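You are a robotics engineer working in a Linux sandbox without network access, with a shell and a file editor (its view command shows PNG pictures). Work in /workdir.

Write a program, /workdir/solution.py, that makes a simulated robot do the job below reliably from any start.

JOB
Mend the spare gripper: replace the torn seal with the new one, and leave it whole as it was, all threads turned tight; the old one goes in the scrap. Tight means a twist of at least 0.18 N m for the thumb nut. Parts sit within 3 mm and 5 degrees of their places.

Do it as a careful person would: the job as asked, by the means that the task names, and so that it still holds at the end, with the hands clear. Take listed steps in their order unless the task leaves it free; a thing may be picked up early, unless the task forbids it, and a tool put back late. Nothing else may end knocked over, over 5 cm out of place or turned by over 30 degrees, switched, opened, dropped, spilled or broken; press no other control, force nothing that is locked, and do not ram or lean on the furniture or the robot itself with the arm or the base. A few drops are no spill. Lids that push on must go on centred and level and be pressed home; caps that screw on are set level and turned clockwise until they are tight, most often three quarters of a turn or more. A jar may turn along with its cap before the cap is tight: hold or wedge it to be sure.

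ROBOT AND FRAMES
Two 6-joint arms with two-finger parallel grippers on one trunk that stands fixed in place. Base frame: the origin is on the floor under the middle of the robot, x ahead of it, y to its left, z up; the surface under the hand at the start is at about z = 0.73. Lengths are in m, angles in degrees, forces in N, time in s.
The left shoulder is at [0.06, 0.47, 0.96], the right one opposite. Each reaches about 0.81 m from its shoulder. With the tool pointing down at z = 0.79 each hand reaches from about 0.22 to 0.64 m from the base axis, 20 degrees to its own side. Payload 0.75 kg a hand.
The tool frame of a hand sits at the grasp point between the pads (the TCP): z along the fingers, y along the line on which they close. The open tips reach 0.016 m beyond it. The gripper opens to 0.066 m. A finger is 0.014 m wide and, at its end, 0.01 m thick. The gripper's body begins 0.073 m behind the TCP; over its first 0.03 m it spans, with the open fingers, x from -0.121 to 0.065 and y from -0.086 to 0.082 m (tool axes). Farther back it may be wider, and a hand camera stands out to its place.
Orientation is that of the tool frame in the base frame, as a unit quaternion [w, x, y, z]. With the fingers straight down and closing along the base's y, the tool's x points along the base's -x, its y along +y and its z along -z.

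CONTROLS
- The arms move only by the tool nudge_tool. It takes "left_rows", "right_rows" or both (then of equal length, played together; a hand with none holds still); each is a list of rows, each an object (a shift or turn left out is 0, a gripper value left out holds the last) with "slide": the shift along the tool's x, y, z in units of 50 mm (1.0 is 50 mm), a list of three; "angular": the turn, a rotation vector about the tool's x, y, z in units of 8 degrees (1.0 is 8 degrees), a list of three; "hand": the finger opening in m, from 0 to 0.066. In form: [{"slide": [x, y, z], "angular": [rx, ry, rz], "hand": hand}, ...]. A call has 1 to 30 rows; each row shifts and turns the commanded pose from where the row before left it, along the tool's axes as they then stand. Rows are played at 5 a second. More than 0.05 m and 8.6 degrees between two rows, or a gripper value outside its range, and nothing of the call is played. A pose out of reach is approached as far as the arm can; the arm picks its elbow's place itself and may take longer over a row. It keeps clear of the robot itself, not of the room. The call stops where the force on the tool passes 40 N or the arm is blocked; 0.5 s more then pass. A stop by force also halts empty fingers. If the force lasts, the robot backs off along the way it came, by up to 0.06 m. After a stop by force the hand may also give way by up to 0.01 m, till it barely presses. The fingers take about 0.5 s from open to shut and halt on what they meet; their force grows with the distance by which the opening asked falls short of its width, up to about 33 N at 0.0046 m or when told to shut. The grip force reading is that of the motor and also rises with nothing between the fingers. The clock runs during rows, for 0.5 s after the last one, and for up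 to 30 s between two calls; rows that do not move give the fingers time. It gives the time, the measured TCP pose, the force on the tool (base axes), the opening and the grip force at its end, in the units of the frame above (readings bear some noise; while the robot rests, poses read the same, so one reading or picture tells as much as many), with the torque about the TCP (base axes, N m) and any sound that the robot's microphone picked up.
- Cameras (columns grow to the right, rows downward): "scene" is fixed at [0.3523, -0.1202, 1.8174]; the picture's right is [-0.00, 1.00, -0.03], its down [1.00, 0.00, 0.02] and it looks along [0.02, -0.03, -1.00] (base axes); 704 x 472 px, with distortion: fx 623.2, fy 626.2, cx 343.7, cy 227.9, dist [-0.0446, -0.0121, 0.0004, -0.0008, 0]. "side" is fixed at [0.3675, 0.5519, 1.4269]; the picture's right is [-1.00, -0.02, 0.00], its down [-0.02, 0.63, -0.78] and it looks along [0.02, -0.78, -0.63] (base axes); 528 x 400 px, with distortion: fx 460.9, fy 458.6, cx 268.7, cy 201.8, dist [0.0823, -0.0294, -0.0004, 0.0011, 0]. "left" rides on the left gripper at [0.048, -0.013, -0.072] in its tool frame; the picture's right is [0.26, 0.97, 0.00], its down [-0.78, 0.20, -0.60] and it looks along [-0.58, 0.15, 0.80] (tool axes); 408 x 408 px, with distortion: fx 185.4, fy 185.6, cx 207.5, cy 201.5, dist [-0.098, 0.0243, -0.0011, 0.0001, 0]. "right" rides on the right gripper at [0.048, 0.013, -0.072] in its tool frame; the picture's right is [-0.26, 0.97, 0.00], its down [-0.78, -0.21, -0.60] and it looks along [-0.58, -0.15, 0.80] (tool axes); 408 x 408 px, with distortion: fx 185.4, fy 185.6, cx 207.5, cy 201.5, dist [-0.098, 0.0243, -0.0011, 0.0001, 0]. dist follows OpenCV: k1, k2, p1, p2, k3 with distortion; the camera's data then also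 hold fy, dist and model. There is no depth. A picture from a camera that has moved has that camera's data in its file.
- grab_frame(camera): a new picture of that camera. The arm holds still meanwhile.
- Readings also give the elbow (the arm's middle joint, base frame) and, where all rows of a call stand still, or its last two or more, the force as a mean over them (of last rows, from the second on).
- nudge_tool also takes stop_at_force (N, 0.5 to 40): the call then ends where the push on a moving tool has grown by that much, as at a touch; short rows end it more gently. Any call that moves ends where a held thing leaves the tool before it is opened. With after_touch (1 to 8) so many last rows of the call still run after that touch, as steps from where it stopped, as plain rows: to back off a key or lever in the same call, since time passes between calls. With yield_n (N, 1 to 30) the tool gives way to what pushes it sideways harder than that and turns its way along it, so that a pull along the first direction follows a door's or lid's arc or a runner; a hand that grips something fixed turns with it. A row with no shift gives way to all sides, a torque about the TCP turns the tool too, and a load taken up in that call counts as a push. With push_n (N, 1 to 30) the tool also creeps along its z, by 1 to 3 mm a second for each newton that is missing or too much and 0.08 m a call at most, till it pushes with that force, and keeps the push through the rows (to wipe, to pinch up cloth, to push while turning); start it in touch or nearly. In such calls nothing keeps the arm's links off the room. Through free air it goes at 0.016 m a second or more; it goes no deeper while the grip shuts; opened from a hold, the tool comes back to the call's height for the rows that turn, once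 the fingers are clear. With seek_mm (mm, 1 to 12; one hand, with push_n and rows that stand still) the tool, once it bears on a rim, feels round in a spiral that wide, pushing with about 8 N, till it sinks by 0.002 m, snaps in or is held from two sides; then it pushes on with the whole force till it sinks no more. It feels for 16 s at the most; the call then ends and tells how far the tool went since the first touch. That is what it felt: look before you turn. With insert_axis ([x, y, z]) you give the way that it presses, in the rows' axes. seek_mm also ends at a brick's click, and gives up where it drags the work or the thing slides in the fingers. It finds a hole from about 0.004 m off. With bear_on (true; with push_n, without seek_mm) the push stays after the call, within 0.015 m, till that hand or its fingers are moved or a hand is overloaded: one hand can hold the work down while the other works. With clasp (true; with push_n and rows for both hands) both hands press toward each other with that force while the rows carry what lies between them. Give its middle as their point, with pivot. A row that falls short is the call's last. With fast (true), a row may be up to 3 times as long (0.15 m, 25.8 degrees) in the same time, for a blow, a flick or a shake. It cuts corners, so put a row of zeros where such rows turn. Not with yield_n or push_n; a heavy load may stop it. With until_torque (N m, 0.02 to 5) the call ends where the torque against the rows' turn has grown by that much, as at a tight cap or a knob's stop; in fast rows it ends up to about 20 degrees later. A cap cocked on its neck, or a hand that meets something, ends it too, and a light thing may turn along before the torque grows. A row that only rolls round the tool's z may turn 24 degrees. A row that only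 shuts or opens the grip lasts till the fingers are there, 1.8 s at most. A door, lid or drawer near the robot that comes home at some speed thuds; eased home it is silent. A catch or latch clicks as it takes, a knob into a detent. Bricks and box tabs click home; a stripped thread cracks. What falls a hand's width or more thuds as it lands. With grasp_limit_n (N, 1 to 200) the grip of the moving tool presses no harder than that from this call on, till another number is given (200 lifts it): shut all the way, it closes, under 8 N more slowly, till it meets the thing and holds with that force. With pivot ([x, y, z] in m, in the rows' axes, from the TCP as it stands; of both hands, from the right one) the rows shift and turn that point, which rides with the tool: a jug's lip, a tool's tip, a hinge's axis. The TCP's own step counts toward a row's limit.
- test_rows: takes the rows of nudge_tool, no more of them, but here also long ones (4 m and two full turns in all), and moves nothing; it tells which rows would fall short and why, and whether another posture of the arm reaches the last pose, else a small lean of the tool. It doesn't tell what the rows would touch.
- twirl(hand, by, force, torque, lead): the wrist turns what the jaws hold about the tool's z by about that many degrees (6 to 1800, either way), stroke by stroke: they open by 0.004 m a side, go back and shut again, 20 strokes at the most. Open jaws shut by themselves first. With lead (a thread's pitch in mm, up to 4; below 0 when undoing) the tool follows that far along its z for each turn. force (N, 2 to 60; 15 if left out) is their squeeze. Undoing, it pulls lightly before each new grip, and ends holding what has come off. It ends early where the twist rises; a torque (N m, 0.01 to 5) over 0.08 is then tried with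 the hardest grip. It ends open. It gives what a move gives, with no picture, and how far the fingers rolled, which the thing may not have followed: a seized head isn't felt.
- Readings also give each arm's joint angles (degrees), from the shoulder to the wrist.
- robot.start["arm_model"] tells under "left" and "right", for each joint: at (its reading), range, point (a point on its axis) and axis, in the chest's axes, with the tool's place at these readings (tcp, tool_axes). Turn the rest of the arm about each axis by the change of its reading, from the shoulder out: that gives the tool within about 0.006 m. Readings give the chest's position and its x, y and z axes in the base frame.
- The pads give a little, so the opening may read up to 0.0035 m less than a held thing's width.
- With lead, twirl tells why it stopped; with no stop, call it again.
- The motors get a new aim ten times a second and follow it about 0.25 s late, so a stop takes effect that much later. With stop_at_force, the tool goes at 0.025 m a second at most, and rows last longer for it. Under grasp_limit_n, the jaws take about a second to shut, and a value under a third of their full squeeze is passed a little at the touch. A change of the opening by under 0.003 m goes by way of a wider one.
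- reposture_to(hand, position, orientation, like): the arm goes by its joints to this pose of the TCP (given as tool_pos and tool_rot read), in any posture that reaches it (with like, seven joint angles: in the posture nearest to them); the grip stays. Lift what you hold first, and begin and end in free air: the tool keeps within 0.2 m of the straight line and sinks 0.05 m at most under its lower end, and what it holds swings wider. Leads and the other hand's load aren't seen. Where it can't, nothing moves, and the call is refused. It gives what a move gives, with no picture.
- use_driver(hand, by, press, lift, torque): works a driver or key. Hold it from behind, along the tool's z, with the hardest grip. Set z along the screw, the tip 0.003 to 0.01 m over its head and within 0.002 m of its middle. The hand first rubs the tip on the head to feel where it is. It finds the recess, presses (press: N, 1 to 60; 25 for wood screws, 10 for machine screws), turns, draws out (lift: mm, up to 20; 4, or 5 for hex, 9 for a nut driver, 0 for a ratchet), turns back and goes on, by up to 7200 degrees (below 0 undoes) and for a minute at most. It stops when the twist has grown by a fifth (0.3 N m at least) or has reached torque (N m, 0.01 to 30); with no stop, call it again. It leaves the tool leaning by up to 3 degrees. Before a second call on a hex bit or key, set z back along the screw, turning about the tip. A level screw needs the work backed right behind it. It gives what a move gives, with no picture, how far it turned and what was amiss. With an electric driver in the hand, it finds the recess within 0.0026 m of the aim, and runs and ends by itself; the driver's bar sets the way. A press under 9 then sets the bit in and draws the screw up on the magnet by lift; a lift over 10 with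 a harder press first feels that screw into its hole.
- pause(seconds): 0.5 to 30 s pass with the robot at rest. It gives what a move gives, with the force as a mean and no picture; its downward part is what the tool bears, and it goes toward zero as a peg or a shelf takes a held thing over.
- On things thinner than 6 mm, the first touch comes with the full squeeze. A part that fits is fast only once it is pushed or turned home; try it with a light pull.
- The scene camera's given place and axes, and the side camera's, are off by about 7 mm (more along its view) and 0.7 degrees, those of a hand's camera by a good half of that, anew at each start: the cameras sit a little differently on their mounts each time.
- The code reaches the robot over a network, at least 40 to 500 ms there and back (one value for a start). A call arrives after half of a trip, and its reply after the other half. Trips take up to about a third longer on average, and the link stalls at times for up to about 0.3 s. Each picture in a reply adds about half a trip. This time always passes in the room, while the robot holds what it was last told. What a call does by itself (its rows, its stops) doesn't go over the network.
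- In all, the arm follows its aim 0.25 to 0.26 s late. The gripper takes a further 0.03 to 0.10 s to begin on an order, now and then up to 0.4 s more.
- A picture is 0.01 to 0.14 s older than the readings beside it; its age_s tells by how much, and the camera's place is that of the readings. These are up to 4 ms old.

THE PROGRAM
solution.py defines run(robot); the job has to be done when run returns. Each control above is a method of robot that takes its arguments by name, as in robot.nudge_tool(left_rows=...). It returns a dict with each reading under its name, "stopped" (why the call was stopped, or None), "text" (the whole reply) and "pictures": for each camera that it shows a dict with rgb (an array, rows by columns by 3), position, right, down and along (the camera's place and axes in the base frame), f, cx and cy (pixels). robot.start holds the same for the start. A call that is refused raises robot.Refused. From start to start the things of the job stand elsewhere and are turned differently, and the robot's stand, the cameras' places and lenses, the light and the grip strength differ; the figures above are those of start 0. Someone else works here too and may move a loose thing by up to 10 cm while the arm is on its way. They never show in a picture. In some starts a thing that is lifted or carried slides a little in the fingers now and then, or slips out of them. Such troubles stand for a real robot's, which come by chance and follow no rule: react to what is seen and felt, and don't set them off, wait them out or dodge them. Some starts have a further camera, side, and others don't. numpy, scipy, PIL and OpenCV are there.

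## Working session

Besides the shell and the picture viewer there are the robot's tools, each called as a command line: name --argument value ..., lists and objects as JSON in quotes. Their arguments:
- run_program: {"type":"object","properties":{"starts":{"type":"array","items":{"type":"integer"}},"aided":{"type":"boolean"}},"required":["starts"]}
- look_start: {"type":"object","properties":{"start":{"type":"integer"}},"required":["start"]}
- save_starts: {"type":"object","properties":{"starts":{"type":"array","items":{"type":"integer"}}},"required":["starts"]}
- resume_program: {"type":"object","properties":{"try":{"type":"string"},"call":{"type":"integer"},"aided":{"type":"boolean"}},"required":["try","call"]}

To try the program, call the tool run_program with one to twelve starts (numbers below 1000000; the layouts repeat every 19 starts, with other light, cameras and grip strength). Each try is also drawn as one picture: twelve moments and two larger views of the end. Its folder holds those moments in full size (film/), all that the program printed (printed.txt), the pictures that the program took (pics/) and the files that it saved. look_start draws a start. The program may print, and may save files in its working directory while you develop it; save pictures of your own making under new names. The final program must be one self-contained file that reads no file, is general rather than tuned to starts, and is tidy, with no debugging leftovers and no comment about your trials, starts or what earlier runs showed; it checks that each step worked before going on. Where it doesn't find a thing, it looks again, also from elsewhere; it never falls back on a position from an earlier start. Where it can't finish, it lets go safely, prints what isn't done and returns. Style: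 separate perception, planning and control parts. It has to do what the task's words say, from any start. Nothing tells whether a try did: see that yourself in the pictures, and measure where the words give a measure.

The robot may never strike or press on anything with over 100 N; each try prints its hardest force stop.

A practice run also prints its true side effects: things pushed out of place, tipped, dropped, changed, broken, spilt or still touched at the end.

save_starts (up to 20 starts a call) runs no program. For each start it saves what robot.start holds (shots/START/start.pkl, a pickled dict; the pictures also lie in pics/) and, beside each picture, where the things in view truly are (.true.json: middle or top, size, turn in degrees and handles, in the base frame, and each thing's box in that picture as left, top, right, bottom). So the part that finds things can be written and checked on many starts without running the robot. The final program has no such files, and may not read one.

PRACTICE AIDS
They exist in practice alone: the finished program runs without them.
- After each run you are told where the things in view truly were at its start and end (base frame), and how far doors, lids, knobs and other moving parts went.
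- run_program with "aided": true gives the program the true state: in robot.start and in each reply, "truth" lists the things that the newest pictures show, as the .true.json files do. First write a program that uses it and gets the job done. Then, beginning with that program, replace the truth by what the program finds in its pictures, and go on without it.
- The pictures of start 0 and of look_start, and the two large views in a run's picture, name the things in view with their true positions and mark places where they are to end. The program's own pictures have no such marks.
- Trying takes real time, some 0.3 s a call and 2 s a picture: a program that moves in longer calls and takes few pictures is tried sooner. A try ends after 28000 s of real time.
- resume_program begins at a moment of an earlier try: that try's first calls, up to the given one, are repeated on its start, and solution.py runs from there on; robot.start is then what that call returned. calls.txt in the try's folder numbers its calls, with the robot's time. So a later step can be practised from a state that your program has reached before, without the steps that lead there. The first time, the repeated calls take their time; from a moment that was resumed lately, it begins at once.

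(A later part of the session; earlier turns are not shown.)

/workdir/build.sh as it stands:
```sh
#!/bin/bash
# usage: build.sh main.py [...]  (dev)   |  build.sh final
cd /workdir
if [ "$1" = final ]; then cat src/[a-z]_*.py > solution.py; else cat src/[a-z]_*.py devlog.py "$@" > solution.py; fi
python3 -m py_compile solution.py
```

```bash
cd /workdir; cat src/d_zeyes.py src/e_kinematics.py src/f_rake.py
```

```text
# ----------------------------------------------------------------------------
# Perception: reading the hands' pictures
# ----------------------------------------------------------------------------

class View:
    """A hand camera's picture, with the arm's angles and the jaws that stand in its way."""

    def __init__(self, arm, data):
        self.arm, self.picture = arm, Picture(data)
        self.q = arm.linkage.angles(self.picture.reported @ inv(arm.given_mount))
        self.jaws = jaws_shape(arm.width)

    @property
    def camera(self):
        return self.arm.calibration.true_tool(self.arm.side, self.q) @ self.arm.mount

    def top(self, level, low=MAP_LOW, high=MAP_HIGH):
        return TopView(self.picture, self.camera, level, low, high)

    def hand(self, with_load=True):
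        """What of the hand and its load is in the way, for fit_shape."""
        tool, held = inv(self.arm.mount), self.arm.held
        return [(self.jaws, tool, 1.5 * MM)] + ([(held.thing.kind.shape, tool @ held.T, 2 * MM)] if held and with_load else [])


def refit(picture, shape, T, covariance, blockers, rounds=2):
    """Fits a shape in rounds of shrinking doubt."""
    fit = None
    for k in range(rounds):
        fit = fit_shape(picture, shape, T, covariance / 3 ** k, blockers)
        if fit is None:
            return None
        T = fit.T
    return fit


def about(point, covariance):
    """A pose covariance whose turns are about a point."""
    return adjoint(shift(*point)) @ covariance @ adjoint(shift(*point)).T


def fit_mount(arm, views):
    """Where the hand's camera truly sits, from the outline of the jaws in its pictures."""
    given = inv(arm.given_mount)
    covariance = adjoint(arm.given_mount) @ spread((3, 3, 6), 0.3) @ adjoint(arm.given_mount).T
    twists = []
    for view in views:
        rough = [fit_shape(view.picture, view.jaws, shift(*offset) @ given, covariance / 2)
                 for offset in lattice(mm(-3.5, 3.5), mm(-3.5, 3.5), mm(-14, -7, 0, 7, 14))]
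        fit = max((polish(view.picture, view.jaws, fit.T, given, np.linalg.inv(covariance), ()) for fit in rough),
                  key=lambda fit: fit.score)
        if fit.match > 0.8:
            twists.append(gap(given, fit.T))
    return inv(given @ step(np.mean(twists, 0))) if twists else arm.given_mount


def tiles_round(centre, radius, level, half=40 * MM):
    steps = np.arange(-np.ceil(radius / half / 2 - 0.5), radius / half / 2 + 0.5) * 2 * half
    return [((centre[0] + x, centre[1] + y, level), half) for x in steps for y in steps
            if np.hypot(x, y) < radius + half and MAP_LOW[0] + 0.05 < centre[0] + x < MAP_HIGH[0]]


def coloured_tiles(top, tiles, colour, height, reach):
    """The tiles near which the picture has the colour, for something that high over them."""
    pixels = np.argwhere(colour(top.lab) & top.valid)[::3, ::-1]
    kept = []
    for centre, half in tiles:
        middle = apply(inv(top.camera), np.add(centre, (0, 0, height)))
        size = (half + reach) * top.K[0, 0] / max(middle[2], 0.02)
        if np.sum(np.abs(pixels - top.project(middle)).max(1) < size) > 6:
            kept.append((centre, half))
    return kept


def distinct(poses, middle, count):
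    """The first few poses that differ from each other."""
    kept = []
    for T in poses:
        if len(kept) < count and all(np.linalg.norm(apply(T, middle) - apply(other, middle)) > 12 * MM or
                                     np.abs(np.abs(np.diag(T.T @ other)[:3]) - 1).max() > 0.05 or
                                     T[:3, 2] @ other[:3, 2] < 0 for other in kept):
            kept.append(T)
    return kept


class Eyes:
    """Keeps the bench and the arms' calibration up to date from the hands' pictures."""

    GOOD, SURE, FEWEST = 0.6, 0.7, 18

    def __init__(self, bench):
        self.bench, self.calibration = bench, bench.calibration
        self.found_stand = False

    def sight_stand(self, view, without=None):
        """Takes the spare gripper as a landmark, if the picture shows it well."""
        arm, shape = view.arm, self.bench.assembly(without)
        if not arm.sightings:
            fit = self.sweep_for_stand(view, shape)
        else:
            T, covariance = self.calibration.expect(arm.side, view.q, arm.mount)
            fit = refit(view.picture, shape, T, covariance, view.hand(), 1 + (arm.sightings < 4))
        if fit is None or fit.match < self.GOOD or fit.count < (70 if arm.sightings else 200):
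            return False
        if not self.found_stand:
            T = view.camera @ fit.T
            self.calibration.place_stand(upright((*T[:2, 3], TABLE), yaw_of(T)))
            self.found_stand = True
        self.calibration.update(arm.side, view.q, arm.mount, fit)
        arm.sightings += 1
        return True

    def sweep_for_stand(self, view, shape):
        if self.found_stand:
            tiles = tiles_round(self.bench.stand[:2, 3], 0.08, TABLE)
            yaws = yaw_of(self.bench.stand) + np.arange(-12, 13, 6) * DEG
        else:
            tiles, yaws = tiles_round(view.camera[:2, 3], 0.36, TABLE), np.arange(-90, 90, 6) * DEG
        top = view.top(TABLE)
        tiles = coloured_tiles(top, tiles, is_brass if self.bench.nuts[0].seated else is_pale, PLATE_TOP, STUD_Y)
        poses = sweep(top, shape, [turn(z=yaw) for yaw in yaws], tiles, 3 * MM)
        covariance = about((0, 0, PLATE_TOP), spread((7, 7, 12), 4))
        fits = [refit(view.picture, shape, inv(view.camera) @ T, covariance, view.hand())
                for T in distinct(poses, (0, 0, 0), 4)]
        return max(filter(None, fits), key=lambda fit: fit.score, default=None)

    def blockers(self, view, thing):
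        stand = inv(view.camera) @ self.bench.stand
        others = [(other.kind.shape, stand @ other.loose, -1 * MM) for other in self.bench.things
                  if other is not thing and other.loose is not None and other.kind is not TRAY]
        return [*view.hand(), (self.bench.assembly(thing), stand, -1 * MM), *others]

    def shows(self, view, thing):
        """Whether enough of a thing would be in sight to tell that it is where it is thought to be."""
        T = inv(view.camera) @ self.bench.where(thing)
        return Outline(view.picture, thing.kind.shape, T, self.blockers(view, thing)).weight.sum() > 1.2 * self.FEWEST

    def believable(self, view, kind, fit, blockers, fewest, match):
        """Whether enough of a thing's edges were found, and its colour lies between them."""
        if fit is None or fit.match < match or fit.count < fewest:
            return False
        seen = apply(fit.T, kind.skin)
        seen = seen[view.picture.inside(view.picture.project(seen))]
        for shape, place, margin in blockers:
            seen = seen[~shape.hides(inv(place)[:3, 3], apply(inv(place), seen), margin)]
        return len(seen) > 1 and kind.colour(view.picture.sample(view.picture.lab, view.picture.project(seen))).mean() > 0.5

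    def best_of(self, view, thing, poses, covariance, fewest=FEWEST, match=GOOD):
        """The thing's pose, fitted from whichever of the poses the picture bears out best, or None."""
        blockers, kind = self.blockers(view, thing), thing.kind
        fits = [refit(view.picture, kind.shape, inv(view.camera) @ T, about(kind.middle, covariance), blockers)
                for T in poses]
        fits = [fit for fit in fits if self.believable(view, kind, fit, blockers, fewest, match) and
                not self.bench.taken(thing, view.camera @ fit.T)]
        if not fits:
            return None
        T = tidied(kind, view.camera @ max(fits, key=lambda fit: fit.score).T)
        return T if kind.slab else self.rested(view, thing, T)

    def rested(self, view, thing, T):
        """A small thing's bearing is seen better than its distance: moves it along the sight on to what it lies on."""
        bench, kind = self.bench, thing.kind
        sight, lowest = apply(T, kind.middle) - view.camera[:3, 3], apply(T, kind.hull)[:, 2].min()
        doubt = (25 if kind is NUT else 10) * MM

        def at(level):
            return shift(*sight * (level - lowest) / sight[2]) @ T if abs(level - lowest) < doubt else T

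        moved = at((bench.stand @ bench.seat_of(thing))[2, 3])
        if bench.sits(thing, moved):
            return moved
        moved = T
        for _ in range(2):
            moved = at(bench.ground((*apply(moved, kind.middle)[:2], lowest + doubt / 2), thing))
        return moved

    def locate(self, view, thing):
        """The pose of a thing that lies within a few millimetres of where it is thought to be, or None."""
        T = self.bench.where(thing)
        poses = [T, T @ NUT_REVERSED] if thing.kind is NUT and not thing.seated else [T]
        return self.best_of(view, thing, poses, spread(4, (1.5, 1.5, 4)))

    def verify(self, view, thing):
        """Notes where exactly a thing lies; false if the view shows that it is not about where it was."""
        if self.bench.height_of(thing) > BODY_UNDER:
            self.sight_stand(view)
        if thing.fast:
            return True
        T = self.locate(view, thing)
        if T is not None:
            self.bench.note(thing, T)
        elif self.shows(view, thing):
            self.bench.lose(thing, self.bench.where(thing)[:3, 3])
            return False
        return True

    def search(self, view, thing, centre, radius, leaning=False):
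        """The pose of a thing that lies anywhere within the radius, on the table or on the spare gripper, or None."""
        bench, kind = self.bench, thing.kind
        reach = radius + 0.22
        top = view.top(bench.level, np.maximum(centre[:2] - reach, MAP_LOW - 0.1), centre[:2] + reach)
        tiles = tiles_round(centre, radius, bench.level + (7 * MM if kind is NEW_SEAL else 0))
        if thing.last_seen is not None and kind is not TRAY:
            heights = [POST_TOP] if kind.slab else [PLATE_TOP]
            tiles += [(apply(bench.stand, (0, y, z)), 36 * MM) for y in (-40 * MM, 40 * MM) for z in heights]
        tiles = coloured_tiles(top, tiles, kind.colour, 10 * MM, 10 * MM)
        poses = [] if thing.seat is None else [bench.stand @ bench.seat_of(thing)]
        for rest in kind.rests + (kind.leans if leaning else []):
            turns = kind.turned(rest)
            found = (T for T in sweep(top, kind.shape, turns, tiles, 3 * MM) if not bench.taken(thing, T))
            for T in distinct(found, kind.middle, 4 if rest is kind.rests[0] else 2):
                spot = apply(T, kind.middle) - apply(rest, kind.middle)
                poses += [shift(*spot) @ turned for turned in turns] if kind is NUT else [T]
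        return self.best_of(view, thing, poses, spread((4, 4, 7), 8 if leaning else (2, 2, 4)),
                            20 if kind is NUT else min(0.2 * len(kind.shape.point), 70), self.GOOD if kind.slab else self.SURE)

    def check_hold(self, view):
        """Finds how the held thing sits between the jaws."""
        arm, hold = view.arm, view.arm.held
        kind = hold.thing.kind
        for covariance in (spread((1.5, 1.5, 3), 1.5), spread((4, 4, 6), 7)):
            fit = refit(view.picture, kind.shape, inv(arm.mount) @ hold.T, covariance, view.hand(False), 1)
            if fit and fit.match > self.GOOD:
                T = arm.mount @ fit.T
                straight = kind is NUT and T[:3, 2] @ hold.T[:3, 2] > np.cos(5 * DEG)
                hold.T = pose(T[:3, 3], hold.T[:3, :3]) if straight else T
                return True
        return False


def tidied(kind, T):
    """The pose set upright if it nearly is. A nut may also lie flat or on its rim, and has its x level."""
    R, axis = T[:3, :3], T[:3, 2]
    if kind is NUT:
        plumb, level = abs(axis[2]) > np.cos(24 * DEG), abs(axis[2]) < np.sin(24 * DEG)
        axis = unit(axis * (not plumb, not plumb, not level))
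        across = np.array([1.0, 0, 0]) if plumb else unit(np.cross((0, 0, 1), axis))
        R = np.c_[across, np.cross(axis, across), axis]
    elif tilt_of(T) < (2 if kind.slab else 14) * DEG or kind is TRAY:
        R = rot((0, 0, yaw_of(T)))
    return pose(apply(T, kind.middle) - R @ kind.middle, R)


# ----------------------------------------------------------------------------
# Planning: the arms' geometry
# ----------------------------------------------------------------------------

def about_y(angle):
    c, s = np.cos(angle), np.sin(angle)
    return np.array([[c, 0, s], [0, 1, 0], [-s, 0, c]])


def about_z(angle):
    c, s = np.cos(angle), np.sin(angle)
    return np.array([[c, -s, 0], [s, c, 0], [0, 0, 1]])


class Linkage:
    """An arm's six angles: waist, shoulder (from upright), elbow, forearm roll, wrist bend and wrist roll."""

    def __init__(self, model, chest):
        points, tcp = apply(chest, model["point"]), apply(chest, model["tcp"])
        self.shoulder = points[1]
        self.upper, self.fore, self.hand = np.linalg.norm(np.diff([*points[[1, 3, 5]], tcp], axis=0), axis=1)
        axes = Rotation.from_matrix(chest[:3, :3] @ np.array(model["tool_axes"]).T).as_matrix()
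        joints = [0, 1, 3, 4, 5, 6]
        zero = self.angles(pose(tcp, axes)) - np.array(model["at"])[joints] * DEG
        self.limits = np.array(model["range"])[joints] * DEG + (zero * [0, 1, 1, 0, 1, 0])[:, None]

    def chain(self, q):
        """The tool's pose, and a point on and the direction of each joint's axis."""
        waist = about_z(q[0])
        upper, fore = waist @ about_y(q[1]), waist @ about_y(q[1] + q[2])
        rolled = fore @ about_z(q[3])
        tool = rolled @ about_y(q[4]) @ about_z(q[5])
        elbow = self.shoulder + self.upper * upper[:, 2]
        wrist = elbow + self.fore * fore[:, 2]
        points = np.array([self.shoulder, self.shoulder, elbow, wrist, wrist, wrist])
        axes = np.array([waist[:, 2], waist[:, 1], waist[:, 1], fore[:, 2], rolled[:, 1], tool[:, 2]])
        return pose(wrist + self.hand * tool[:, 2], tool), points, axes

    def tool(self, q):
        return self.chain(q)[0]

    def jacobian(self, q, point=None):
        T, points, axes = self.chain(q)
        return np.r_[np.cross(axes, (T[:3, 3] if point is None else point) - points).T, axes.T]

    def angles(self, T):
        """The elbow-up angles for a pose of the tool; the arm is stretched out if that lies too far."""
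        x, y, z = T[:3, 3] - self.hand * T[:3, 2] - self.shoulder
        waist, out = np.arctan2(y, x), np.hypot(x, y)
        cosine = (out * out + z * z - self.upper ** 2 - self.fore ** 2) / (2 * self.upper * self.fore)
        elbow = np.arccos(np.clip(cosine, -1, 1))
        shoulder = np.arctan2(out, z) - np.arctan2(self.fore * np.sin(elbow), self.upper + self.fore * np.cos(elbow))
        R = (about_z(waist) @ about_y(shoulder + elbow)).T @ T[:3, :3]
        return np.array([waist, shoulder, elbow, np.arctan2(R[1, 2], R[0, 2]),
                         np.arccos(np.clip(R[2, 2], -1, 1)), np.arctan2(R[2, 1], -R[2, 0])])

    def room(self, q):
        """The least angle by which a posture keeps from a joint's stop, a stretched elbow or a straight wrist."""
        stops = np.minimum(q - self.limits[:, 0], self.limits[:, 1] - q).min()
        return min(stops, q[2] - 14 * DEG, q[4] - 14 * DEG, 110 * DEG - abs(q[3]))


def lean_and_yaw(T):
    """Splits a tool's turn into a yaw about the upright and a lean from pointing straight down."""
    axis = np.cross((0, 0, -1), T[:3, 2])
    lean = unit(axis) * np.arctan2(np.linalg.norm(axis), -T[2, 2])
    return lean, yaw_of(turn(*-lean) @ T @ inv(FLIP))


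def trace(start, end, angles_for, pace):
    """Poses a row apart on the straight line to the end, rolling the way that the wrist allows."""
    (lean0, yaw0), (lean1, yaw1) = lean_and_yaw(start), lean_and_yaw(end)
    joints = angles_for(end) - angles_for(start)
    spin = joints[0] - joints[5] + wrap(yaw1 - yaw0 - joints[0] + joints[5])
    line = end[:3, 3] - start[:3, 3]
    count = max(np.linalg.norm(line) / pace, np.hypot(spin, 1.5 * np.linalg.norm(lean1 - lean0)) / (7.8 * DEG))
    return [pose(start[:3, 3] + part * line, rot(lean0 + part * (lean1 - lean0)) @ about_z(yaw0 + part * spin)) @ FLIP
            for part in np.linspace(0, 1, int(np.ceil(count + 1e-9)) + 1)[1:]]


def eased(path):
    """The path smoothed so that it starts and ends gently."""
    padded = np.r_[path[:1], path, path[-1:], path[-1:]]
    return (padded[:-2] + padded[1:-1] + padded[2:]) / 3


# ----------------------------------------------------------------------------
# Planning: pushing a thing out of a nook in which the hand cannot take it
# ----------------------------------------------------------------------------

RAKE_GRASPS = [Grasp(mm(0, -7, 68), (side, 0, 0), DOWN, 0, 6 * MM, 0, 19.5 * MM, 0, False) for side in (1, -1)]
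PRONGS, RUN_UP, STEP_IN = 12 * MM, 9 * MM, 45 * MM       # the jaws' opening; the ways to the thing and down behind it
SLIDES = np.arange(0.015, 0.26, 0.015)
STANCES = sorted(((0.004 * lean + 0.04 * (yaw % 180 > 0) + 10 * abs(aside) + 12 * height,
                   turn(*lean * DEG * rot((0, 0, bearing * DEG))[:, 0]) @ turn(z=yaw * DEG) @ FLIP, aside, height)
                  for lean in (0, 10, 20, 32) for bearing in range(0, 360, 45) if lean or not bearing
                  for yaw in range(0, 360, 90) for aside in mm(0, 8, -8) for height in mm(2.5, 8.5)),
                 key=lambda stance: stance[0])


class Pusher:
    """An arm's bare jaws or, with the plan that takes it by its tip, a loose finger that reaches deeper."""

    def __init__(self, arm, rake=None):
        self.arm, self.rake, self.cost = arm, rake, 0.3 if rake else 0.0
        self.points = hand_points(rake.hold.grasp.width if rake else PRONGS)
        if rake:
            self.points = np.r_[self.points, apply(rake.hold.T, thing_points(FINGER))]

    def fits(self, T, terrain):
        return terrain.room(T, self.points) > 0 and strain(self.arm, T) < 0.1

    def gets_away(self, T, terrain):
        above = backed(T, STEP_IN)
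        return (terrain.clearance(above, self.points) > 0 and strain(self.arm, above) < 0.1 and
                self.fits(backed(T, STEP_IN / 2), terrain) and forearm_clear(self.arm, T, terrain))

    def starts(self, points, way, terrain):
        """Poses of the tool with which it stands right behind the points, as (cost, pose), the cheapest first."""
        lowest = points[:, 2].min()
        ground = lowest if lowest > terrain.level + BODY_UNDER else terrain.level
        frame = upright((*points.mean(0)[:2], ground), np.arctan2(way[1], way[0]))
        rear, top = apply(inv(frame), points)[:, 0].min(), points[:, 2].max() - ground
        for cost, stance, aside, height in STANCES:
            turned = apply(stance, self.points)
            above = turned[:, 2] - turned[:, 2].min()
            offset = (rear - RUN_UP - turned[above < top, 0].max(), aside - turned[above < 6 * MM, 1].mean(),
                      height - turned[:, 2].min())
            T = frame @ shift(*offset) @ stance
            if height < top - 4 * MM and self.fits(T, terrain) and self.gets_away(T, terrain):
                yield self.cost + cost, T


def openness(arms, point, terrain):
    """The share of the ways round in which a hand could stand upright on the table at a point."""
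    poses = [upright((*point[:2], terrain.level + 25 * MM), yaw * DEG) @ FLIP for yaw in range(0, 360, 30)]
    return np.mean([terrain.clearance(T, hand_points(OPEN)) > 0 and min(strain(arm, T) for arm in arms) < 0.06
                    for T in poses])


def slides(bench, arms, thing, terrain):
    """The directions in which a thing can slide, each with the merits of where it gets to, step by step."""
    kind, base, tight = thing.kind, bench.height_of(thing), Terrain(bench, thing, 0.0)
    barred = ((tight.height if base > BODY_UNDER else tight.floor) > base + 3 * MM) | ~bench.inland
    core = thing_points(kind)
    core = apply(bench.where(thing), core - np.clip(core - kind.middle, -4 * MM, 4 * MM))

    def snags(move):
        return barred[cells(core + move)].sum()

    def merit(end):
        out = min(np.linalg.norm((end - bench.stand[:3, 3])[:2]), 0.15)
        return np.sqrt(openness(arms, end, terrain)) + 3 * out + 8 * min(terrain.empty[cells(end)], 25 * MM)

    for angle in np.arange(0, 360, 15) * DEG:
        way = rot((0, 0, angle))[:, 0]
        lengths = list(takewhile(lambda length: snags(length * way) <= snags(0), SLIDES))
        if len(lengths) > 1:
            yield way, [merit(core.mean(0) + length * way) - 1.2 * length - (length < 0.025) for length in lengths]


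def plan_push(bench, arms, thing):
    """What to push a thing with, and the tool's poses where the stroke starts and ends; or None."""
    before, after, pushers = Terrain(bench), Terrain(bench, thing), [Pusher(arm) for arm in arms]
    for finger, arm in product(bench.fingers, arms):
        if finger is not thing and finger.loose is not None:
            place, terrain = bench.where(finger), Terrain(bench, finger)
            pushers += [Pusher(arm, Plan(arm, hold, place, T, place, cost))
                        for cost, T, hold in islice(feasible_grasps(arm, finger, place, terrain, RAKE_GRASPS), 1)]
    points = apply(bench.where(thing), thing_points(thing.kind))

    @lru_cache(None)
    def still_stuck(*move):
        T = shift(*move) @ bench.where(thing)
        T = shift(z=bench.ground(apply(T, thing.kind.middle), thing) - bench.level - bench.height_of(thing)) @ T
        return not any(any(feasible_grasps(arm, thing, T, after, GRASPS[thing.kind])) for arm in arms)

    best, bound = None, -np.inf
    for (way, merits), pusher in product(sorted(slides(bench, arms, thing, after), key=lambda slide: -max(slide[1])), pushers):
        for cost, start in pusher.starts(points, way, before) if max(merits) - pusher.cost > bound else ():
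            if max(merits) - cost <= bound:
                break
            for length, merit in zip(SLIDES, merits):
                end = shift(*(length + RUN_UP) * way) @ start
                if not pusher.fits(end, after):
                    break
                if merit - cost > bound and pusher.gets_away(end, after):
                    worth = merit - cost - 0.6 * still_stuck(*length * way)
                    if worth > bound:
                        best, bound = (pusher, start, end), worth
    return best
```

```bash
cd /workdir; cat src/f_planning.py
```

```text
# ----------------------------------------------------------------------------
# Planning: grasps, places and routes that keep clear of everything
# ----------------------------------------------------------------------------

SIDE = 0.62                                              # the arms keep within this far of the robot's middle
PLATFORM = box(0.2, 0.8, 0, 0.885, (-0.007, 0))
BOUNDS = [PLATFORM, *(box(1, 0.2, 0, 2, (0, side * (SIDE + 0.2))) for side in (1, -1))]
WRIST = np.concatenate([
    lattice(mm(*range(-45, 41, 12)), mm(*range(-88, 89, 11)), mm(-69)),
    lattice(mm(*range(-125, -45, 11)), mm(*range(-30, 31, 12)), mm(-69)),
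    lattice(mm(46, 58, 70), mm(*range(-30, 31, 12)), mm(-62)),
    lattice(mm(-125, 70), mm(-30, -10, 10, 30), mm(-85, -105, -125)),
    lattice(mm(-45, -15, 15, 40), mm(-88, 88), mm(-85, -105)),
    lattice(mm(-45, 0, 45), mm(-45, 0, 45), mm(-140, -170, -200, -230))])


@lru_cache(64)
def hand_points(opening):
    """Points all over the hand, in the tool's frame."""
    jaws = []
    for z in np.arange(16, -70, -7):
        low, high, thick = (np.interp(-z, [-16, 15, 33, 60], values)
                            for values in ([-7, -13, -19, -28], [8, 14.5, 18, 22], [10, 15, 24, 36]))
        across = opening / 2 + np.linspace(0, thick, 3) * MM
        jaws.append(lattice(np.linspace(low, high, 3) * MM, np.r_[across, -across], [z * MM]))
    return np.concatenate([*jaws, WRIST])


def thing_points(kind):
    """Points all over the box round a thing, in its own frame."""
    low, high = kind.hull.min(0), kind.hull.max(0)
    return lattice(*(np.linspace(a, b, 2 + int((b - a) / (11 * MM))) for a, b in zip(low, high)))


def loaded_points(arm, opening):
    """Points all over a hand and what it holds, in the tool's frame."""
    load = [apply(arm.held.T, thing_points(arm.held.thing.kind))] if arm.held else []
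    return np.concatenate([hand_points(opening), *load])


class Terrain:
    """How high everything on the bench reaches over each cell of the map, with a margin all round."""

    def __init__(self, bench, without=None, margin=3.5 * MM):
        self.level = bench.level
        low, raised = np.zeros((2, *MAP_SHAPE), np.float32)
        if bench.tray.loose is not None:
            paint(low, map_pixels(apply(bench.where(bench.tray), TRAY_BOTTOM)), TRAY_FLOOR, 0)
        for corners in sorted([*BOUNDS, *bench.solids(without)], key=lambda corners: corners[:, 2].max()):
            paint(raised if corners[:, 2].min() > self.level + BODY_UNDER - MM else low, map_pixels(corners),
                  corners[:, 2].max() - self.level + 0.75 * margin, margin)
        self.floor, self.roof = np.maximum(bench.strange, low), BODY_UNDER - margin
        self.height = np.maximum(self.floor, raised)
        self.empty, self.airy = (cv2.distanceTransform(np.uint8(free), cv2.DIST_L2, 5) * CELL
                                 for free in (bench.bare & (self.height == 0), self.height < 70 * MM))

    def clearance(self, T, points):
        points = apply(T, points)
        return (points[:, 2] - self.level - self.height[cells(points)]).min()

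    def room(self, T, points):
        """Like clearance, but the points may also lie under the spare gripper's body."""
        points = apply(T, points)
        z, where = points[:, 2] - self.level, cells(points)
        return np.maximum(z - self.height[where], np.minimum(z - self.floor[where], self.roof - z)).min()

    def grounded(self, kind, T):
        """The pose let down or raised on to the table or the tray's floor, if it is near that."""
        floor = self.level + min(self.floor[cells(apply(T, kind.middle))], TRAY_FLOOR)
        height = apply(T, kind.hull)[:, 2].min() - floor
        return shift(z=-height) @ T if height < 5 * MM else T


class Grasp:
    """A pose of the tool in a thing's frame. It may be taken `spare` less deep; `ready` ones suit the seat."""

    def __init__(self, centre, closing, approach, lean, depth, spare, width, cost, ready):
        approach = rot(np.array(closing) * lean * DEG) @ approach
        self.T = pose(centre + (depth - TIP_REACH) * approach, np.c_[np.cross(closing, approach), closing, approach])
        self.spare, self.width, self.cost, self.ready = spare, width, cost, ready
        self.opening, self.release = min(OPEN, width + 20 * MM), min(OPEN, width + 10 * MM)


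DOWN = (0, 0, -1)
LEANS = (0, 12, 20, 28, 35, 42, 49, 55, 66, 78, 90, 102, 114, 125, 131, 138, 145, 152, 166, 180)


def lean_cost(lean):
    """Askew grasps cost more, and most of all those that cannot stand a thing upright or tip an upturned one over."""
    return 0.08 * (lean > 0) + 0.001 * min(lean, 50) + 0.15 * (55 < lean < 125 or lean > 145)


def slab_grasps(kind):
    width, thick = np.ptp(kind.hull, axis=0)[[0, 2]]
    return [Grasp(mm(0, along, 0), (side, 0, 0), DOWN, lean, depth, depth + thick - 5 * MM, width,
                  0.004 * abs(along) + 0.005 * abs(lean) - 8 * depth, abs(along) <= 20 and abs(lean) <= 20)
            for along in (0, 10, -10, 20, -20, 35, -35, 50, -50, 64, -64) for lean in range(-50, 51, 10)
            for depth in (mm(3.5) if kind is PLATE else mm(3.5, 9)) for side in (1, -1)]


def nut_grasps():
    """By the rim or, on one that lies on its side, by the two faces."""
    rim = [Grasp(mm(0, 0, 10), (side, 0, 0), DOWN, -side * lean, 8 * MM, 9 * MM, 24.5 * MM, lean_cost(lean), lean == 0)
           for lean in LEANS for side in (1, -1) if lean or side > 0]
    return rim + [Grasp(mm(0, 0, 8), (0, 0, side), (0, -1, 0), 0, 8 * MM, 6 * MM, NUT_HIGH, 0.45, False)
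                  for side in (1, -1)]


def finger_grasps():
    """By the blade or the socket, across the finger's width or its thickness."""
    grasps = []
    for side in (1, -1):
        wide, thin = (side, 0, 0), (0, side, 0)
        for lean in [way * lean for lean in LEANS for way in (1, -1) if lean or way > 0]:
            best = mm(0, -3, 42), wide, 8, 19.5, 0.25 * (side > 0 and lean == 0), lean == 0
            for centre, closing, depth, width, cost, ready in (
                    best, (mm(0, -6, 62), wide, 6, 19.5, 0.3, False), (mm(0, -4, 44), thin, 5, 16, 0.4, False),
                    (mm(0, 0, 18), wide, 5, 25.5, 0.3, False), (mm(0, 0, 18), thin, 5, 24, 0.3, False)):
                grasps.append(Grasp(centre, closing, DOWN, lean, depth * MM, 6.5 * MM, width * MM,
                                    cost + lean_cost(abs(lean)), ready))
    return grasps


GRASPS = {kind: sorted(grasps, key=lambda grasp: grasp.cost) for kind, grasps in [
    (NUT, nut_grasps()), (FINGER, finger_grasps()),
    *((kind, slab_grasps(kind)) for kind in (PLATE, NEW_SEAL, TORN_SEAL))]}


class Hold:
    """How a hand holds a thing, or is going to: T is the thing's pose in the tool's frame."""

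    def __init__(self, thing, grasp, T):
        self.thing, self.grasp, self.T = thing, grasp, T


class Plan:
    """Which arm takes the thing from its place with the tool where, and at which pose it lets it go."""

    def __init__(self, arm, hold, place, tool, goal, cost):
        self.arm, self.hold, self.place, self.tool, self.goal, self.cost = arm, hold, place, tool, goal, cost
        self.final = False


def backed(T, distance):
    return T @ shift(z=-distance)


def hover_height(hold):
    """How far back from a grasp the finger tips are clear of the thing."""
    return min(TIP_REACH - apply(hold.T, hold.thing.kind.hull)[:, 2].min() + 30 * MM, 70 * MM)


def strain(arm, T):
    """A cost for how near a pose comes to the arm's limits; infinite beyond them."""
    room = arm.linkage.room(arm.linkage.angles(T) - arm.calibration.offsets(arm.side))
    return np.inf if room < 3 * DEG else 0.12 * max(0.0, 1 - room / (20 * DEG))


def forearm_clear(arm, T, terrain):
    elbow, wrist = arm.linkage.chain(arm.linkage.angles(T))[1][2:4]
    girth = mm(0, 0, -45) + lattice(mm(-35, 0, 35), mm(-35, 0, 35), [0])
    return terrain.clearance(np.eye(4), (np.linspace(elbow, wrist, 14)[:, None] + girth).reshape(-1, 3)) > 0


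def roll_of(arm, T):
    return arm.linkage.angles(T)[5]


def points_down(T):
    """Whether a pose of the tool is steep enough to work with."""
    return T[2, 2] < -np.cos(56 * DEG) and abs(T[2, 1]) < np.sin(40 * DEG)


def grasps_for(kind, rest):
    """The grasps with which a thing can be laid down in that rest."""
    return [grasp for grasp in GRASPS[kind] if points_down(rest @ grasp.T)]


def ready_grasps(kind, bound=np.inf):
    return [grasp for grasp in GRASPS[kind] if grasp.ready and grasp.cost <= bound]


def feasible_grasps(arm, thing, place, terrain, grasps):
    """Those of the grasps that this arm can make on a thing at this place, as (cost, tool pose, hold)."""
    for grasp in grasps:
        for alike in thing.kind.alike if thing.kind is NUT else [np.eye(4)]:
            T = place @ alike @ grasp.T
            if not points_down(T):
                continue
            points = hand_points(grasp.opening)
            short = max(0.0, 0.5 * MM - terrain.room(T, points)) / -T[2, 2]
            if short > grasp.spare:
                continue
            cost = grasp.cost + max(strain(arm, T), strain(arm, backed(T, 45 * MM)))
            if cost == np.inf:
                continue
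            T = backed(T, short)
            hold = Hold(thing, grasp, inv(T) @ place @ alike)
            if (all(terrain.room(backed(T, back), points) > 0 for back in mm(0, 15, 30)) and
                    terrain.clearance(backed(T, hover_height(hold)), points) > 0 and forearm_clear(arm, T, terrain)):
                repeats = sum(np.linalg.norm(gap(T, other)[3:]) < 25 * DEG for other in thing.tried)
                yield cost + 16 * short + 0.15 * repeats, T, hold


def askew(hold, goal):
    """Where the hand would have to lean far, a small thing is let go tilted and drops into place."""
    kind, T = hold.thing.kind, goal @ inv(hold.T)
    lean, most = np.arcsin(T[2, 0]), {NUT: 20 * DEG, FINGER: 12 * DEG}.get(kind, 0)
    angle = np.clip(lean - np.clip(lean, -38 * DEG, 27 * DEG), -most, most)
    if not angle:
        return goal
    tilted = T @ turn(y=-angle) @ hold.T
    move = apply(goal, kind.middle) - apply(tilted, kind.middle)
    return shift(*move[:2], apply(goal, kind.hull)[:, 2].min() - apply(tilted, kind.hull)[:, 2].min()) @ tilted


def best_goal(arm, hold, start, goals, terrain, bound=np.inf):
    """The cheapest of the goals (cost, pose) at which the hand can let the thing go, and its cost."""
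    best, back, roll = None, inv(hold.T), roll_of(arm, start)
    points = hand_points(hold.grasp.release)
    for cost, goal in goals:
        if cost >= bound:
            break
        if not points_down(goal @ back):
            continue
        goal = askew(hold, goal)
        T = goal @ back
        cost += strain(arm, T) + 0.04 * abs(roll_of(arm, T) - roll)
        if cost < bound and strain(arm, backed(T, 45 * MM)) < np.inf:
            short = max(0.0, -terrain.clearance(T, points))
            T, cost = shift(z=short) @ T, cost + 6 * short + 60 * max(short - 4.5 * MM, 0)
            if (short < 9 * MM and cost < bound and terrain.clearance(backed(T, 30 * MM), points) > 0 and
                    forearm_clear(arm, T, terrain)):
                best, bound = shift(z=short) @ goal, cost
    return best, bound


def plan_transfer(arm, thing, place, goals, terrain, grasps):
    """The cheapest pair of a grasp and a goal, or None."""
    plan = None
    for cost, T, hold in feasible_grasps(arm, thing, place, terrain, grasps) if goals else ():
        bound = plan.cost if plan else np.inf
        if hold.grasp.cost + goals[0][0] + 0.05 >= bound:
            break
        cost += 0.02 * abs(roll_of(arm, T) - arm.q[5])
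        goal, rest = best_goal(arm, hold, T, goals, terrain, bound - cost)
        if goal is not None and cost + rest < bound:
            plan = Plan(arm, hold, place, T, goal, cost + rest)
    return plan


def seat_goals(bench, thing):
    return [(0.0, bench.stand @ bench.seat_of(thing) @ alike) for alike in thing.kind.alike]


def tray_goals(bench):
    """Poses for a seal in the tray: flat in its middle if the hand has room there."""
    goals = [(0.01 * abs(x) + 0.003 * abs(y) + 0.02 * abs(tilt),
              bench.where(bench.tray) @ shift(x * MM, y * MM, TRAY_FLOOR) @ TORN_SEAL.resting((0, tilt)) @ alike)
             for x in (0, 5, -5) for y in (0, 14, -14) for tilt in (0, 8, -8, 16, -16, 24, -24)
             for alike in TORN_SEAL.alike]
    return sorted(goals, key=lambda goal: goal[0])


def distance_to_lane(points, start, end):
    lane = end - start
    part = np.clip(np.sum((points - start) * lane, -1) / (np.sum(lane * lane, -1) + 1e-9), 0, 1)
    return np.linalg.norm(points - start - part[..., None] * lane, axis=-1)


def spot_costs(bench, thing, spots, near):
    """Spots cost more the longer the ways to and from them are, and the more they are in other things' ways."""
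    kind, home = thing.kind, bench.stand[:2, 3]
    out = np.linalg.norm(spots - home, axis=1)
    cost = (0.5 if kind.slab else 0.25) * (out + np.linalg.norm(spots - near[:2], axis=1)) + np.maximum(out - 0.33, 0)
    for other in bench.things:
        for place in (None if other.seated else bench.where(other), other.spot) if other is not thing else ():
            if place is not None:
                there, sizes = place[:2, 3], np.minimum([kind.radius, other.kind.radius], 0.06)
                tall = (kind is FINGER) != (other.kind is FINGER)
                away = np.minimum(distance_to_lane(spots, home, there), distance_to_lane(there, home, spots))
                cost += (2 if tall else 0.5) * np.maximum(sizes.max() + 35 * MM - away, 0)
                cost += 6 * np.maximum(sizes.sum() + (80 if tall and (kind.slab or other.kind.slab) else 45) * MM - np.linalg.norm(spots - there, axis=1), 0)
    return cost


def table_goals(bench, thing, worker, arm, terrain, rest, near):
    """Poses on the bare table that the arm reaches, and from which the worker can take the thing on."""
    kind, roomy = thing.kind, Terrain(bench, thing, 10 * MM)
    onward = ready_grasps(kind, 0.04) if rest[2, 2] > 0.9 else grasps_for(kind, kind.rests[int(rest[2, 2] < -0.9)])
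    spots = lattice(*(np.arange(low, high, 0.01) for low, high in zip(MAP_LOW, MAP_HIGH)), [bench.level])
    reach = np.max([np.linalg.norm((spots - each.linkage.shoulder)[:, :2], axis=1) for each in (worker, arm)], 0)
    usable = (terrain.empty[cells(spots)] > (35 if kind.slab else 25) * MM) & (reach < 0.6)
    spots, reach = spots[usable], reach[usable]
    costs = spot_costs(bench, thing, spots[:, :2], near) + np.maximum(reach - 0.48, 0) + 6 * np.maximum(reach - 0.54, 0)
    costs += 3 * np.maximum(55 * MM - terrain.empty[cells(spots)], 0) + 3 * np.maximum(0.115 - terrain.airy[cells(spots)], 0)
    turns = [turn(z=yaw * DEG) @ rest for yaw in range(0, 360, 15 if kind.slab else 30)]
    footprints = np.array([apply(T, thing_points(kind)) for T in turns])
    goals, tried = [], np.zeros((0, 3))
    for k in np.argsort(costs):
        if sum(cost < costs[k] + 0.1 for cost, _ in goals) > 90 or len(tried) > 120:
            break
        if np.all(np.linalg.norm(tried - spots[k], axis=1) > 19 * MM):
            tried = np.r_[tried, spots[k:k + 1]]
            for j in np.flatnonzero(terrain.empty[cells(spots[k] + footprints)].min(1) > 12 * MM):
                goal = shift(*spots[k]) @ turns[j]
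                again = (extra + cost for ground, extra in ((roomy, 0), (terrain, 0.3))
                         for cost, _, _ in feasible_grasps(worker, thing, goal, ground, onward) if cost < 0.45)
                goals += [(costs[k] + cost, goal) for cost in islice(again, 1)]
    return sorted(goals, key=lambda goal: goal[0])


def plan_move(bench, arms, thing, destination):
    """The next move toward the destination: straight there, or else to the table for a better grasp."""
    worker, kind, terrain = arms[0], thing.kind, Terrain(bench, thing)
    place = bench.where(thing) if thing.seated else terrain.grounded(kind, bench.where(thing))
    if destination != "table":
        goals, grasps = ((seat_goals(bench, thing), ready_grasps(kind)) if destination == "seat" else
                         (tray_goals(bench), GRASPS[kind]))
        plan = plan_transfer(worker, thing, place, goals, terrain, grasps)
        if plan:
            plan.final = True
            return plan
    for rest in kind.rests:
        grasps, plans = grasps_for(kind, rest), []
        for arm in arms:
            if any(feasible_grasps(arm, thing, place, terrain, grasps)):
                goals = table_goals(bench, thing, worker, arm, terrain, rest, place[:3, 3])
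                plans.append(plan_transfer(arm, thing, place, goals, terrain, grasps))
        if any(plans):
            return min(filter(None, plans), key=lambda plan: plan.cost)
    return None


def reserve_spots(bench, worker, helper):
    """Keeps the nearest room for the cover plate, and room where the new seal can change hands."""
    for thing, arm in ((bench.seal, helper), (bench.plate, worker)):
        near, terrain = bench.where(thing)[:3, 3], Terrain(bench, thing)
        goals = table_goals(bench, thing, worker, arm, terrain, thing.kind.rests[0], near)
        thing.spot = goals[0][1] if goals else None


def way_out(arm, bench):
    """The shortest level shift that brings a held thing out from under the spare gripper's body, or None."""
    points = apply(inv(bench.stand) @ arm.tool @ arm.held.T, thing_points(arm.held.thing.kind))
    points = points[points[:, 2] < BODY_TOP - 10 * MM]
    if not len(points):
        return None
    outward = np.arctan2(*points.mean(0)[1::-1])
    terrain, hand = Terrain(bench), hand_points(arm.width)
    for distance in np.arange(0, 0.1, 3 * MM):
        for angle in outward + np.array([0, 20, -20, 40, -40, 60, -60]) * DEG:
            away = distance * rot((0, 0, angle))[:, 0]
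            if np.all(np.abs(points + away)[:, :2] < PLATE.hull.max(0)[:2] + 9 * MM, 1).any():
                continue
            move = shift(*bench.stand[:3, :3] @ away)
            if not distance or terrain.clearance(shift(z=6 * MM) @ move @ arm.tool, hand) > -3 * MM:
                return move if distance else None
    return None


def inward(points):
    """The shift along y that brings the points well within the sides of the work space."""
    limit = SIDE - 8 * MM
    return max(-limit - points[:, 1].min(), 0) + min(limit - points[:, 1].max(), 0)


def route(arm, goal, terrain, points, margin):
    """Poses that lead to the goal as low as they can, drawn taut over whatever is in the way."""
    track = [arm.tool, *trace(arm.tool, goal, arm.angles_for, 12 * MM)]
    aside = [0, *(inward(apply(T, points)) for T in track[1:-1]), 0]
    track = [shift(y=y) @ T for y, T in zip(aside, track)]
    heights = [min(T[2, 3] + max(0.0, margin - terrain.clearance(T, points)),
                   max(track[0][2, 3], goal[2, 3], terrain.level + 0.27 - (points @ T[2, :3]).min())) for T in track]
    poses, here = [], 0
    while True:
        poses.append(shift(z=heights[here] - track[here][2, 3]) @ track[here])
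        if here == len(track) - 1:
            return poses
        ahead = 1 + np.flatnonzero([*aside[here + 1:-1], 1])[0]
        slopes = (np.array(heights[here + 1:][:ahead]) - heights[here]) / np.arange(1, ahead + 1)
        here += 1 + np.flatnonzero(slopes > slopes.max() - 0.1 * MM)[-1]


def viewpoint(arm, target, height, terrain, yaw=0.0):
    """A pose from which the hand's camera has a point in sight: over it, or as near as the arm gets. Or None."""
    outward = unit(target[:2] - arm.linkage.shoulder[:2])
    facing, points = np.arctan2(outward[1], outward[0]), loaded_points(arm, OPEN)
    for back in np.arange(0, 0.26, 0.03):
        T = upright((*(target[:2] - back * outward), terrain.level + height), yaw + facing * min(back / 0.09, 1)) @ FLIP
        T = shift(z=np.clip(30 * MM - terrain.clearance(T, points), 0, max(0.33 - height, 0))) @ T
        if strain(arm, T) < 0.06 and terrain.clearance(T, points) > 20 * MM:
            return T
    return None


def search_pattern(centre, stand):
    """Looks that cover the spare gripper and ever wider rings round a point, as (target, height, yaw, radius)."""
    def ring(radius, angles):
        targets = [centre + radius * rot((0, 0, angle * DEG))[:, 0] for angle in angles]
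        return np.maximum(targets, (PLATFORM[:, 0].max() + 0.03, -SIDE, 0))

    angles = np.array([180, 60, -60, 120, -120, 0])
    return [(centre, 0.2, 0, 0.12), (centre, 0.2, 90, 0.15), (stand, 0.27, 0, 0.12), (centre, 0.2, -90, 0.15),
            *((target, 0.2, 0, 0.15) for target in ring(0.11, angles)),
            *((target, 0.28, 0, 0.2) for target in ring(0.22, angles)),
            *((target, 0.15, angle / 2, 0.15) for target, angle in zip(ring(0.08, angles - 30), angles - 30)),
            *((target, 0.24, 45, 0.2) for target in ring(0.33, range(0, 360, 40)))]


def home_of(arm):
    return upright((0.3, 0.75 * arm.linkage.shoulder[1], TABLE + 0.32)) @ FLIP
```

```bash
cd /workdir; cat src/g_arm.py; cat x_monkey.py
```

```text
# ----------------------------------------------------------------------------
# Control: one arm
# ----------------------------------------------------------------------------

class Trouble(Exception):
    """A step did not work."""


class Slipped(Trouble):
    """The held thing has left the jaws."""


class Missing(Exception):
    """A thing is nowhere to be seen."""


def reading_pose(reply, side):
    w, x, y, z = reply[side + "_tool_rot"]
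    return pose(reply[side + "_tool_pos"], Rotation.from_quat([x, y, z, w]).as_matrix())


class Friction:
    """Kalman filter over how far each joint's command must lie from its reading: by its sag, and by its play either
    way. The rows are relative, so it also finds by how much the robot's command has drifted from the one kept here."""

    PLAY = np.array([0.14, 0.55, 0.36, 0.15, 0.19, 0.18]) * DEG
    STRAY = np.array([0.08, 0.2, 0.18, 0.08, 0.12, 0.1]) * DEG
    WEIGHT = np.array([-1.15, -0.3, -0.4, 0.55]) * DEG

    def __init__(self, linkage):
        self.linkage = linkage
        self.state = np.r_[np.zeros(6), self.PLAY, self.WEIGHT]
        self.covariance = np.diag(np.r_[self.STRAY, 0.22 * self.PLAY, np.full(4, 0.2 * DEG), np.zeros(6)] ** 2)

    @staticmethod
    def slope(q, way):
        upper, fore = np.sin(q[1]), np.sin(q[1] + q[2])
        weight = np.zeros((6, 4))
        weight[1], weight[2, 2] = (upper, fore, 0, way[1] * max(upper, 0)), fore
        return np.c_[np.eye(6), np.diag(way), weight]

    def aim(self, q, way=np.zeros(6)):
        """The command that brings joints, each moving its way, to these angles; with no way, the one that rests there."""
        return q + self.slope(q, way) @ self.state

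    def doubt_command(self, q, angles):
        lever = self.linkage.jacobian(q, np.zeros(3)) * angles
        self.covariance[-6:, -6:] += lever @ lever.T

    def learn(self, q, way, short, travel):
        """Takes in how far each joint fell short of its aim after a move in free air; returns the command's drift."""
        keep = np.r_[np.full(6, np.exp(-0.1 - travel / (10 * DEG))), np.ones(16)]
        P = self.covariance * np.outer(keep, keep)
        P[:6, :6] += np.diag((1 - keep[:6] ** 2) * self.STRAY ** 2)
        moved = np.abs(way) == 1
        slope = np.c_[self.slope(q, way), -np.linalg.inv(self.linkage.jacobian(q, np.zeros(3)))][moved]
        doubt = slope @ P @ slope.T + np.eye(moved.sum()) * (0.06 * DEG) ** 2
        gain, limit = P @ slope.T @ np.linalg.inv(doubt), 3 * np.sqrt(np.diag(doubt))
        state = np.r_[self.state, np.zeros(6)]
        state = keep * state + gain @ np.clip(short[moved] + slope @ (state - keep * state), -limit, limit)
        state[6:12] = np.clip(state[6:12], 0.5 * self.PLAY, 1.8 * self.PLAY)
        self.state, self.covariance = state[:-6], P - gain @ slope @ P
        return step(state[-6:])


class Arm:
    """Moves one hand to true poses in spite of its joints' offsets, sag and friction."""

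    def __init__(self, robot, side, linkage, calibration):
        self.robot, self.side, self.linkage, self.calibration = robot, side, linkage, calibration
        self.reply = robot.start
        self.given_mount = inv(reading_pose(self.reply, side)) @ Picture(robot.start["pictures"][side]).reported
        self.mount = self.given_mount
        self.friction = Friction(linkage)
        self.command = linkage.tool(self.friction.aim(self.q))
        self.friction.doubt_command(self.q, 0.7 * DEG)
        self.held = None
        self.heard = ""
        self.sightings = 0

    @property
    def q(self):
        return self.linkage.angles(reading_pose(self.reply, self.side))

    @property
    def tool(self):
        return self.calibration.true_tool(self.side, self.q)

    @property
    def width(self):
        return self.reply[self.side + "_gripper_width"]

    @property
    def force(self):
        return np.array(self.reply[self.side + "_wrist_force"])

    @property
    def twist(self):
        """The torque that resists a clockwise roll."""
        return -reading_pose(self.reply, self.side)[:3, 2] @ self.reply[self.side + "_moment"]

    def angles_for(self, T):
        return self.calibration.angles_for(self.side, T)

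    def look(self):
        return View(self, self.robot.grab_frame(camera=self.side)["pictures"][self.side])

    def send(self, rows, **options):
        """Plays rows of (twist, opening); returns why the arm stopped early, if it did."""
        for first in range(0, len(rows), 30):
            batch, command = [], self.command
            for move, opening in rows[first:first + 30]:
                batch.append({"slide": (move[:3] / 0.05).tolist(), "angular": (move[3:] / (8 * DEG)).tolist()})
                if opening is not None:
                    batch[-1]["hand"] = float(opening)
                command = command @ step(move)
            self.reply = self.robot.nudge_tool(**{self.side + "_rows": batch}, **options)
            stopped = self.reply["stopped"]
            self.command = reading_pose(self.reply, self.side) if stopped else command
            self.friction.doubt_command(self.q, 1.5 * Friction.PLAY if stopped else 0.025 * DEG)
            self.heard += " " + str(self.reply.get("heard") or "")
            if self.held and (self.width < 6 * MM or "left the tool" in (stopped or "")):
                raise Slipped(f"the {self.held.thing.name} slipped out of the jaws")
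            if stopped:
                return stopped
        return None

    def rows_to(self, aims, opening=None):
        """The rows that command these angles one after another."""
        rows, here = [], self.command
        for q in aims:
            target = self.linkage.tool(q)
            whole = gap(here, target)
            parts = int(np.ceil(max(np.linalg.norm(whole[:3]) / 0.048, np.linalg.norm(whole[3:]) / (8.4 * DEG), 1e-6)))
            for remaining in range(parts, 0, -1):
                move = gap(here, target) / remaining
                rows.append((move, None if rows else opening))
                here = here @ step(move)
        return rows

    def follow(self, path, opening=None, free=True, **options):
        """Runs along a list of angles, leading each joint by its friction, and relaxes at the end."""
        start = here = self.q
        way, aims = np.zeros(6), []
        for q in path:
            way, here = np.clip(way + (q - here) / (0.05 * DEG), -1, 1), q
            aims.append(self.friction.aim(q, way))
        stopped = self.send(self.rows_to([*aims, aims[-1], aims[-1], self.friction.aim(here)], opening), **options)
        if free and not stopped:
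            self.command = self.friction.learn(here, way, here - self.q, np.abs(here - start)[:3].max()) @ self.command
        return stopped

    def glide(self, *legs, **options):
        """Moves the tool along straight legs, each a pose and a pace per row, with eased corners and ends."""
        track = [self.tool]
        for T, pace in legs:
            track += trace(track[-1], T, self.angles_for, pace)
        return self.follow(eased(np.array([self.q, *map(self.angles_for, track[1:])])), **options)

    def relax(self, opening=None):
        """Takes the push off the hand where it stands, and then sets the jaws."""
        rows = self.rows_to([self.friction.aim(self.q)])
        self.send(rows if opening is None else [*rows, (np.zeros(6), opening), (np.zeros(6), None)])

    def grip(self, opening):
        """Sets the jaws, a little higher up if their tips catch on what is under them; returns how wide they stand."""
        for _ in range(3):
            if not self.send([(np.zeros(6), opening), (np.zeros(6), None)]):
                return self.width
            self.sink(-1.5 * MM)
        raise Trouble(f"the {self.side} jaws are blocked")

    def roll(self, angle, rate=22 * DEG, **options):
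        count = int(np.ceil(abs(angle) / rate))
        return self.send([(np.r_[np.zeros(5), angle / count], None)] * count, **options)

    def lever(self, point):
        """How a point of the tool moves, and the tool turns, with each joint."""
        return self.linkage.jacobian(self.q, apply(reading_pose(self.reply, self.side), point))

    def settle(self, T, point=(0, 0, 0), across=1.0 * MM, height=1.5 * MM, spin=1.0 * DEG, tries=3, free=True):
        """Brings a point of the tool to where it is with the tool at T, by the shoulder and the wrist if they can."""
        for left in range(tries, -1, -1):
            now = self.tool
            miss = np.r_[apply(T, point) - apply(now, point), rotvec(T[:3, :3] @ now[:3, :3].T)]
            sideways, askew = np.linalg.norm(miss[:2]), np.linalg.norm(miss[3:5]) > 1.6 * DEG
            if sideways < across and abs(miss[2]) < height and abs(miss[5]) < spin and not askew:
                return True
            if not left:
                return False
            change = self.angles_for(T) - self.q
            if not askew and sideways < 3 * MM and abs(miss[2]) < 6 * MM:
                used = [True, True, abs(miss[2]) > 0.8 * height, abs(miss[5]) > 0.6 * spin]
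                joints, axes = np.array([3, 4, 1, 5])[used], np.array([0, 1, 2, 5])[used]
                change = np.zeros(6)
                change[joints] = np.linalg.lstsq(self.lever(point)[np.ix_(axes, joints)], miss[axes], rcond=None)[0]
            if self.follow([self.q + change], free=free):
                return False

    def lifted(self, T, height):
        """The pose from which the shoulder alone lowers the tool by that height to T."""
        q = self.angles_for(T)
        q[1] += height / self.linkage.jacobian(q)[2, 1]
        return self.calibration.true_tool(self.side, q)

    def sink(self, depth):
        """Lowers the tool by the shoulder alone, so that the other joints' friction cannot bend its way."""
        change = np.eye(6)[1] * -depth / self.lever(np.zeros(3))[2, 1]
        return self.follow([self.q + part * change for part in (0.25, 0.5, 0.75, 1)], free=False)

    def stir(self, depth, point, centre, radius):
        """Bears down like sink while the wrist leads a point of the tool in a spiral round a centre nearby."""
        lever = self.lever(point)
        down = np.eye(6)[1] * -depth / lever[2, 1]
        sideways = np.eye(6)[:, 3:5] @ np.linalg.inv(lever[:2, 3:5])
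        spiral = [radius * np.sin(np.pi * part) * rot((0, 0, 6 * np.pi * part))[:2, 0] for part in np.linspace(0, 1, 22)]
        return self.follow([self.q + down + sideways @ (centre + offset) for offset in spiral], free=False)

import random as _random
RATE={'thumb nut':.022,'finger':.012,'cover plate':.006,'new seal':.006,'torn seal':.006}
_send=Arm.send
_rng=_random.Random()
def _send_drop(s,rows,**o):
    if s.held and len(rows)>3 and DROPS[0]<5:
        low=apply(s.tool@s.held.T,s.held.thing.kind.hull)[:,2].min()
        for k in range(1,len(rows)-2):
            if _rng.random()<RATE[s.held.thing.name]:
                held,s.held=s.held,None;DROPS[0]+=1
                before=s.tool
                _send(s,[*rows[:k],(rows[k][0],min(OPEN,s.width+.008)),*rows[k+1:k+2]])
                at=s.tool@held.T;v=np.linalg.norm(rows[k][0][:3])/.2;vv=s.tool[:3,:3]@rows[k][0][:3]/.2
                _send(s,[(np.zeros(6),None)]*4)
                _send(s,[(np.zeros(6),0.0),(np.zeros(6),None)])
                s.held=held
                if s.width>.006:
                    say('  !! MONKEY kept hold',held.thing.name);return _send(s,rows[k+2:],**o)
                ROBOT.grab_frame(camera='scene')
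                name=_TRUE.get(held.thing.name,held.thing.name)
                say('  !! MONKEY dropped',held.thing.name,'at',fp(at),'v',vv,'now',[(np.round(np.array(t['centre'])*1e3-(0,0,730)).tolist(),t.get('tilt')) for t in ROBOT.truth if t['name']==name and 'centre' in t])
                raise Slipped(f"the {held.thing.name} slipped out of the jaws")
    return _send(s,rows,**o)
DROPS=[0]
Arm.send=_send_drop
```

```bash
cd /workdir; ./build.sh x_monkey.py
```

```text
(no output)
```

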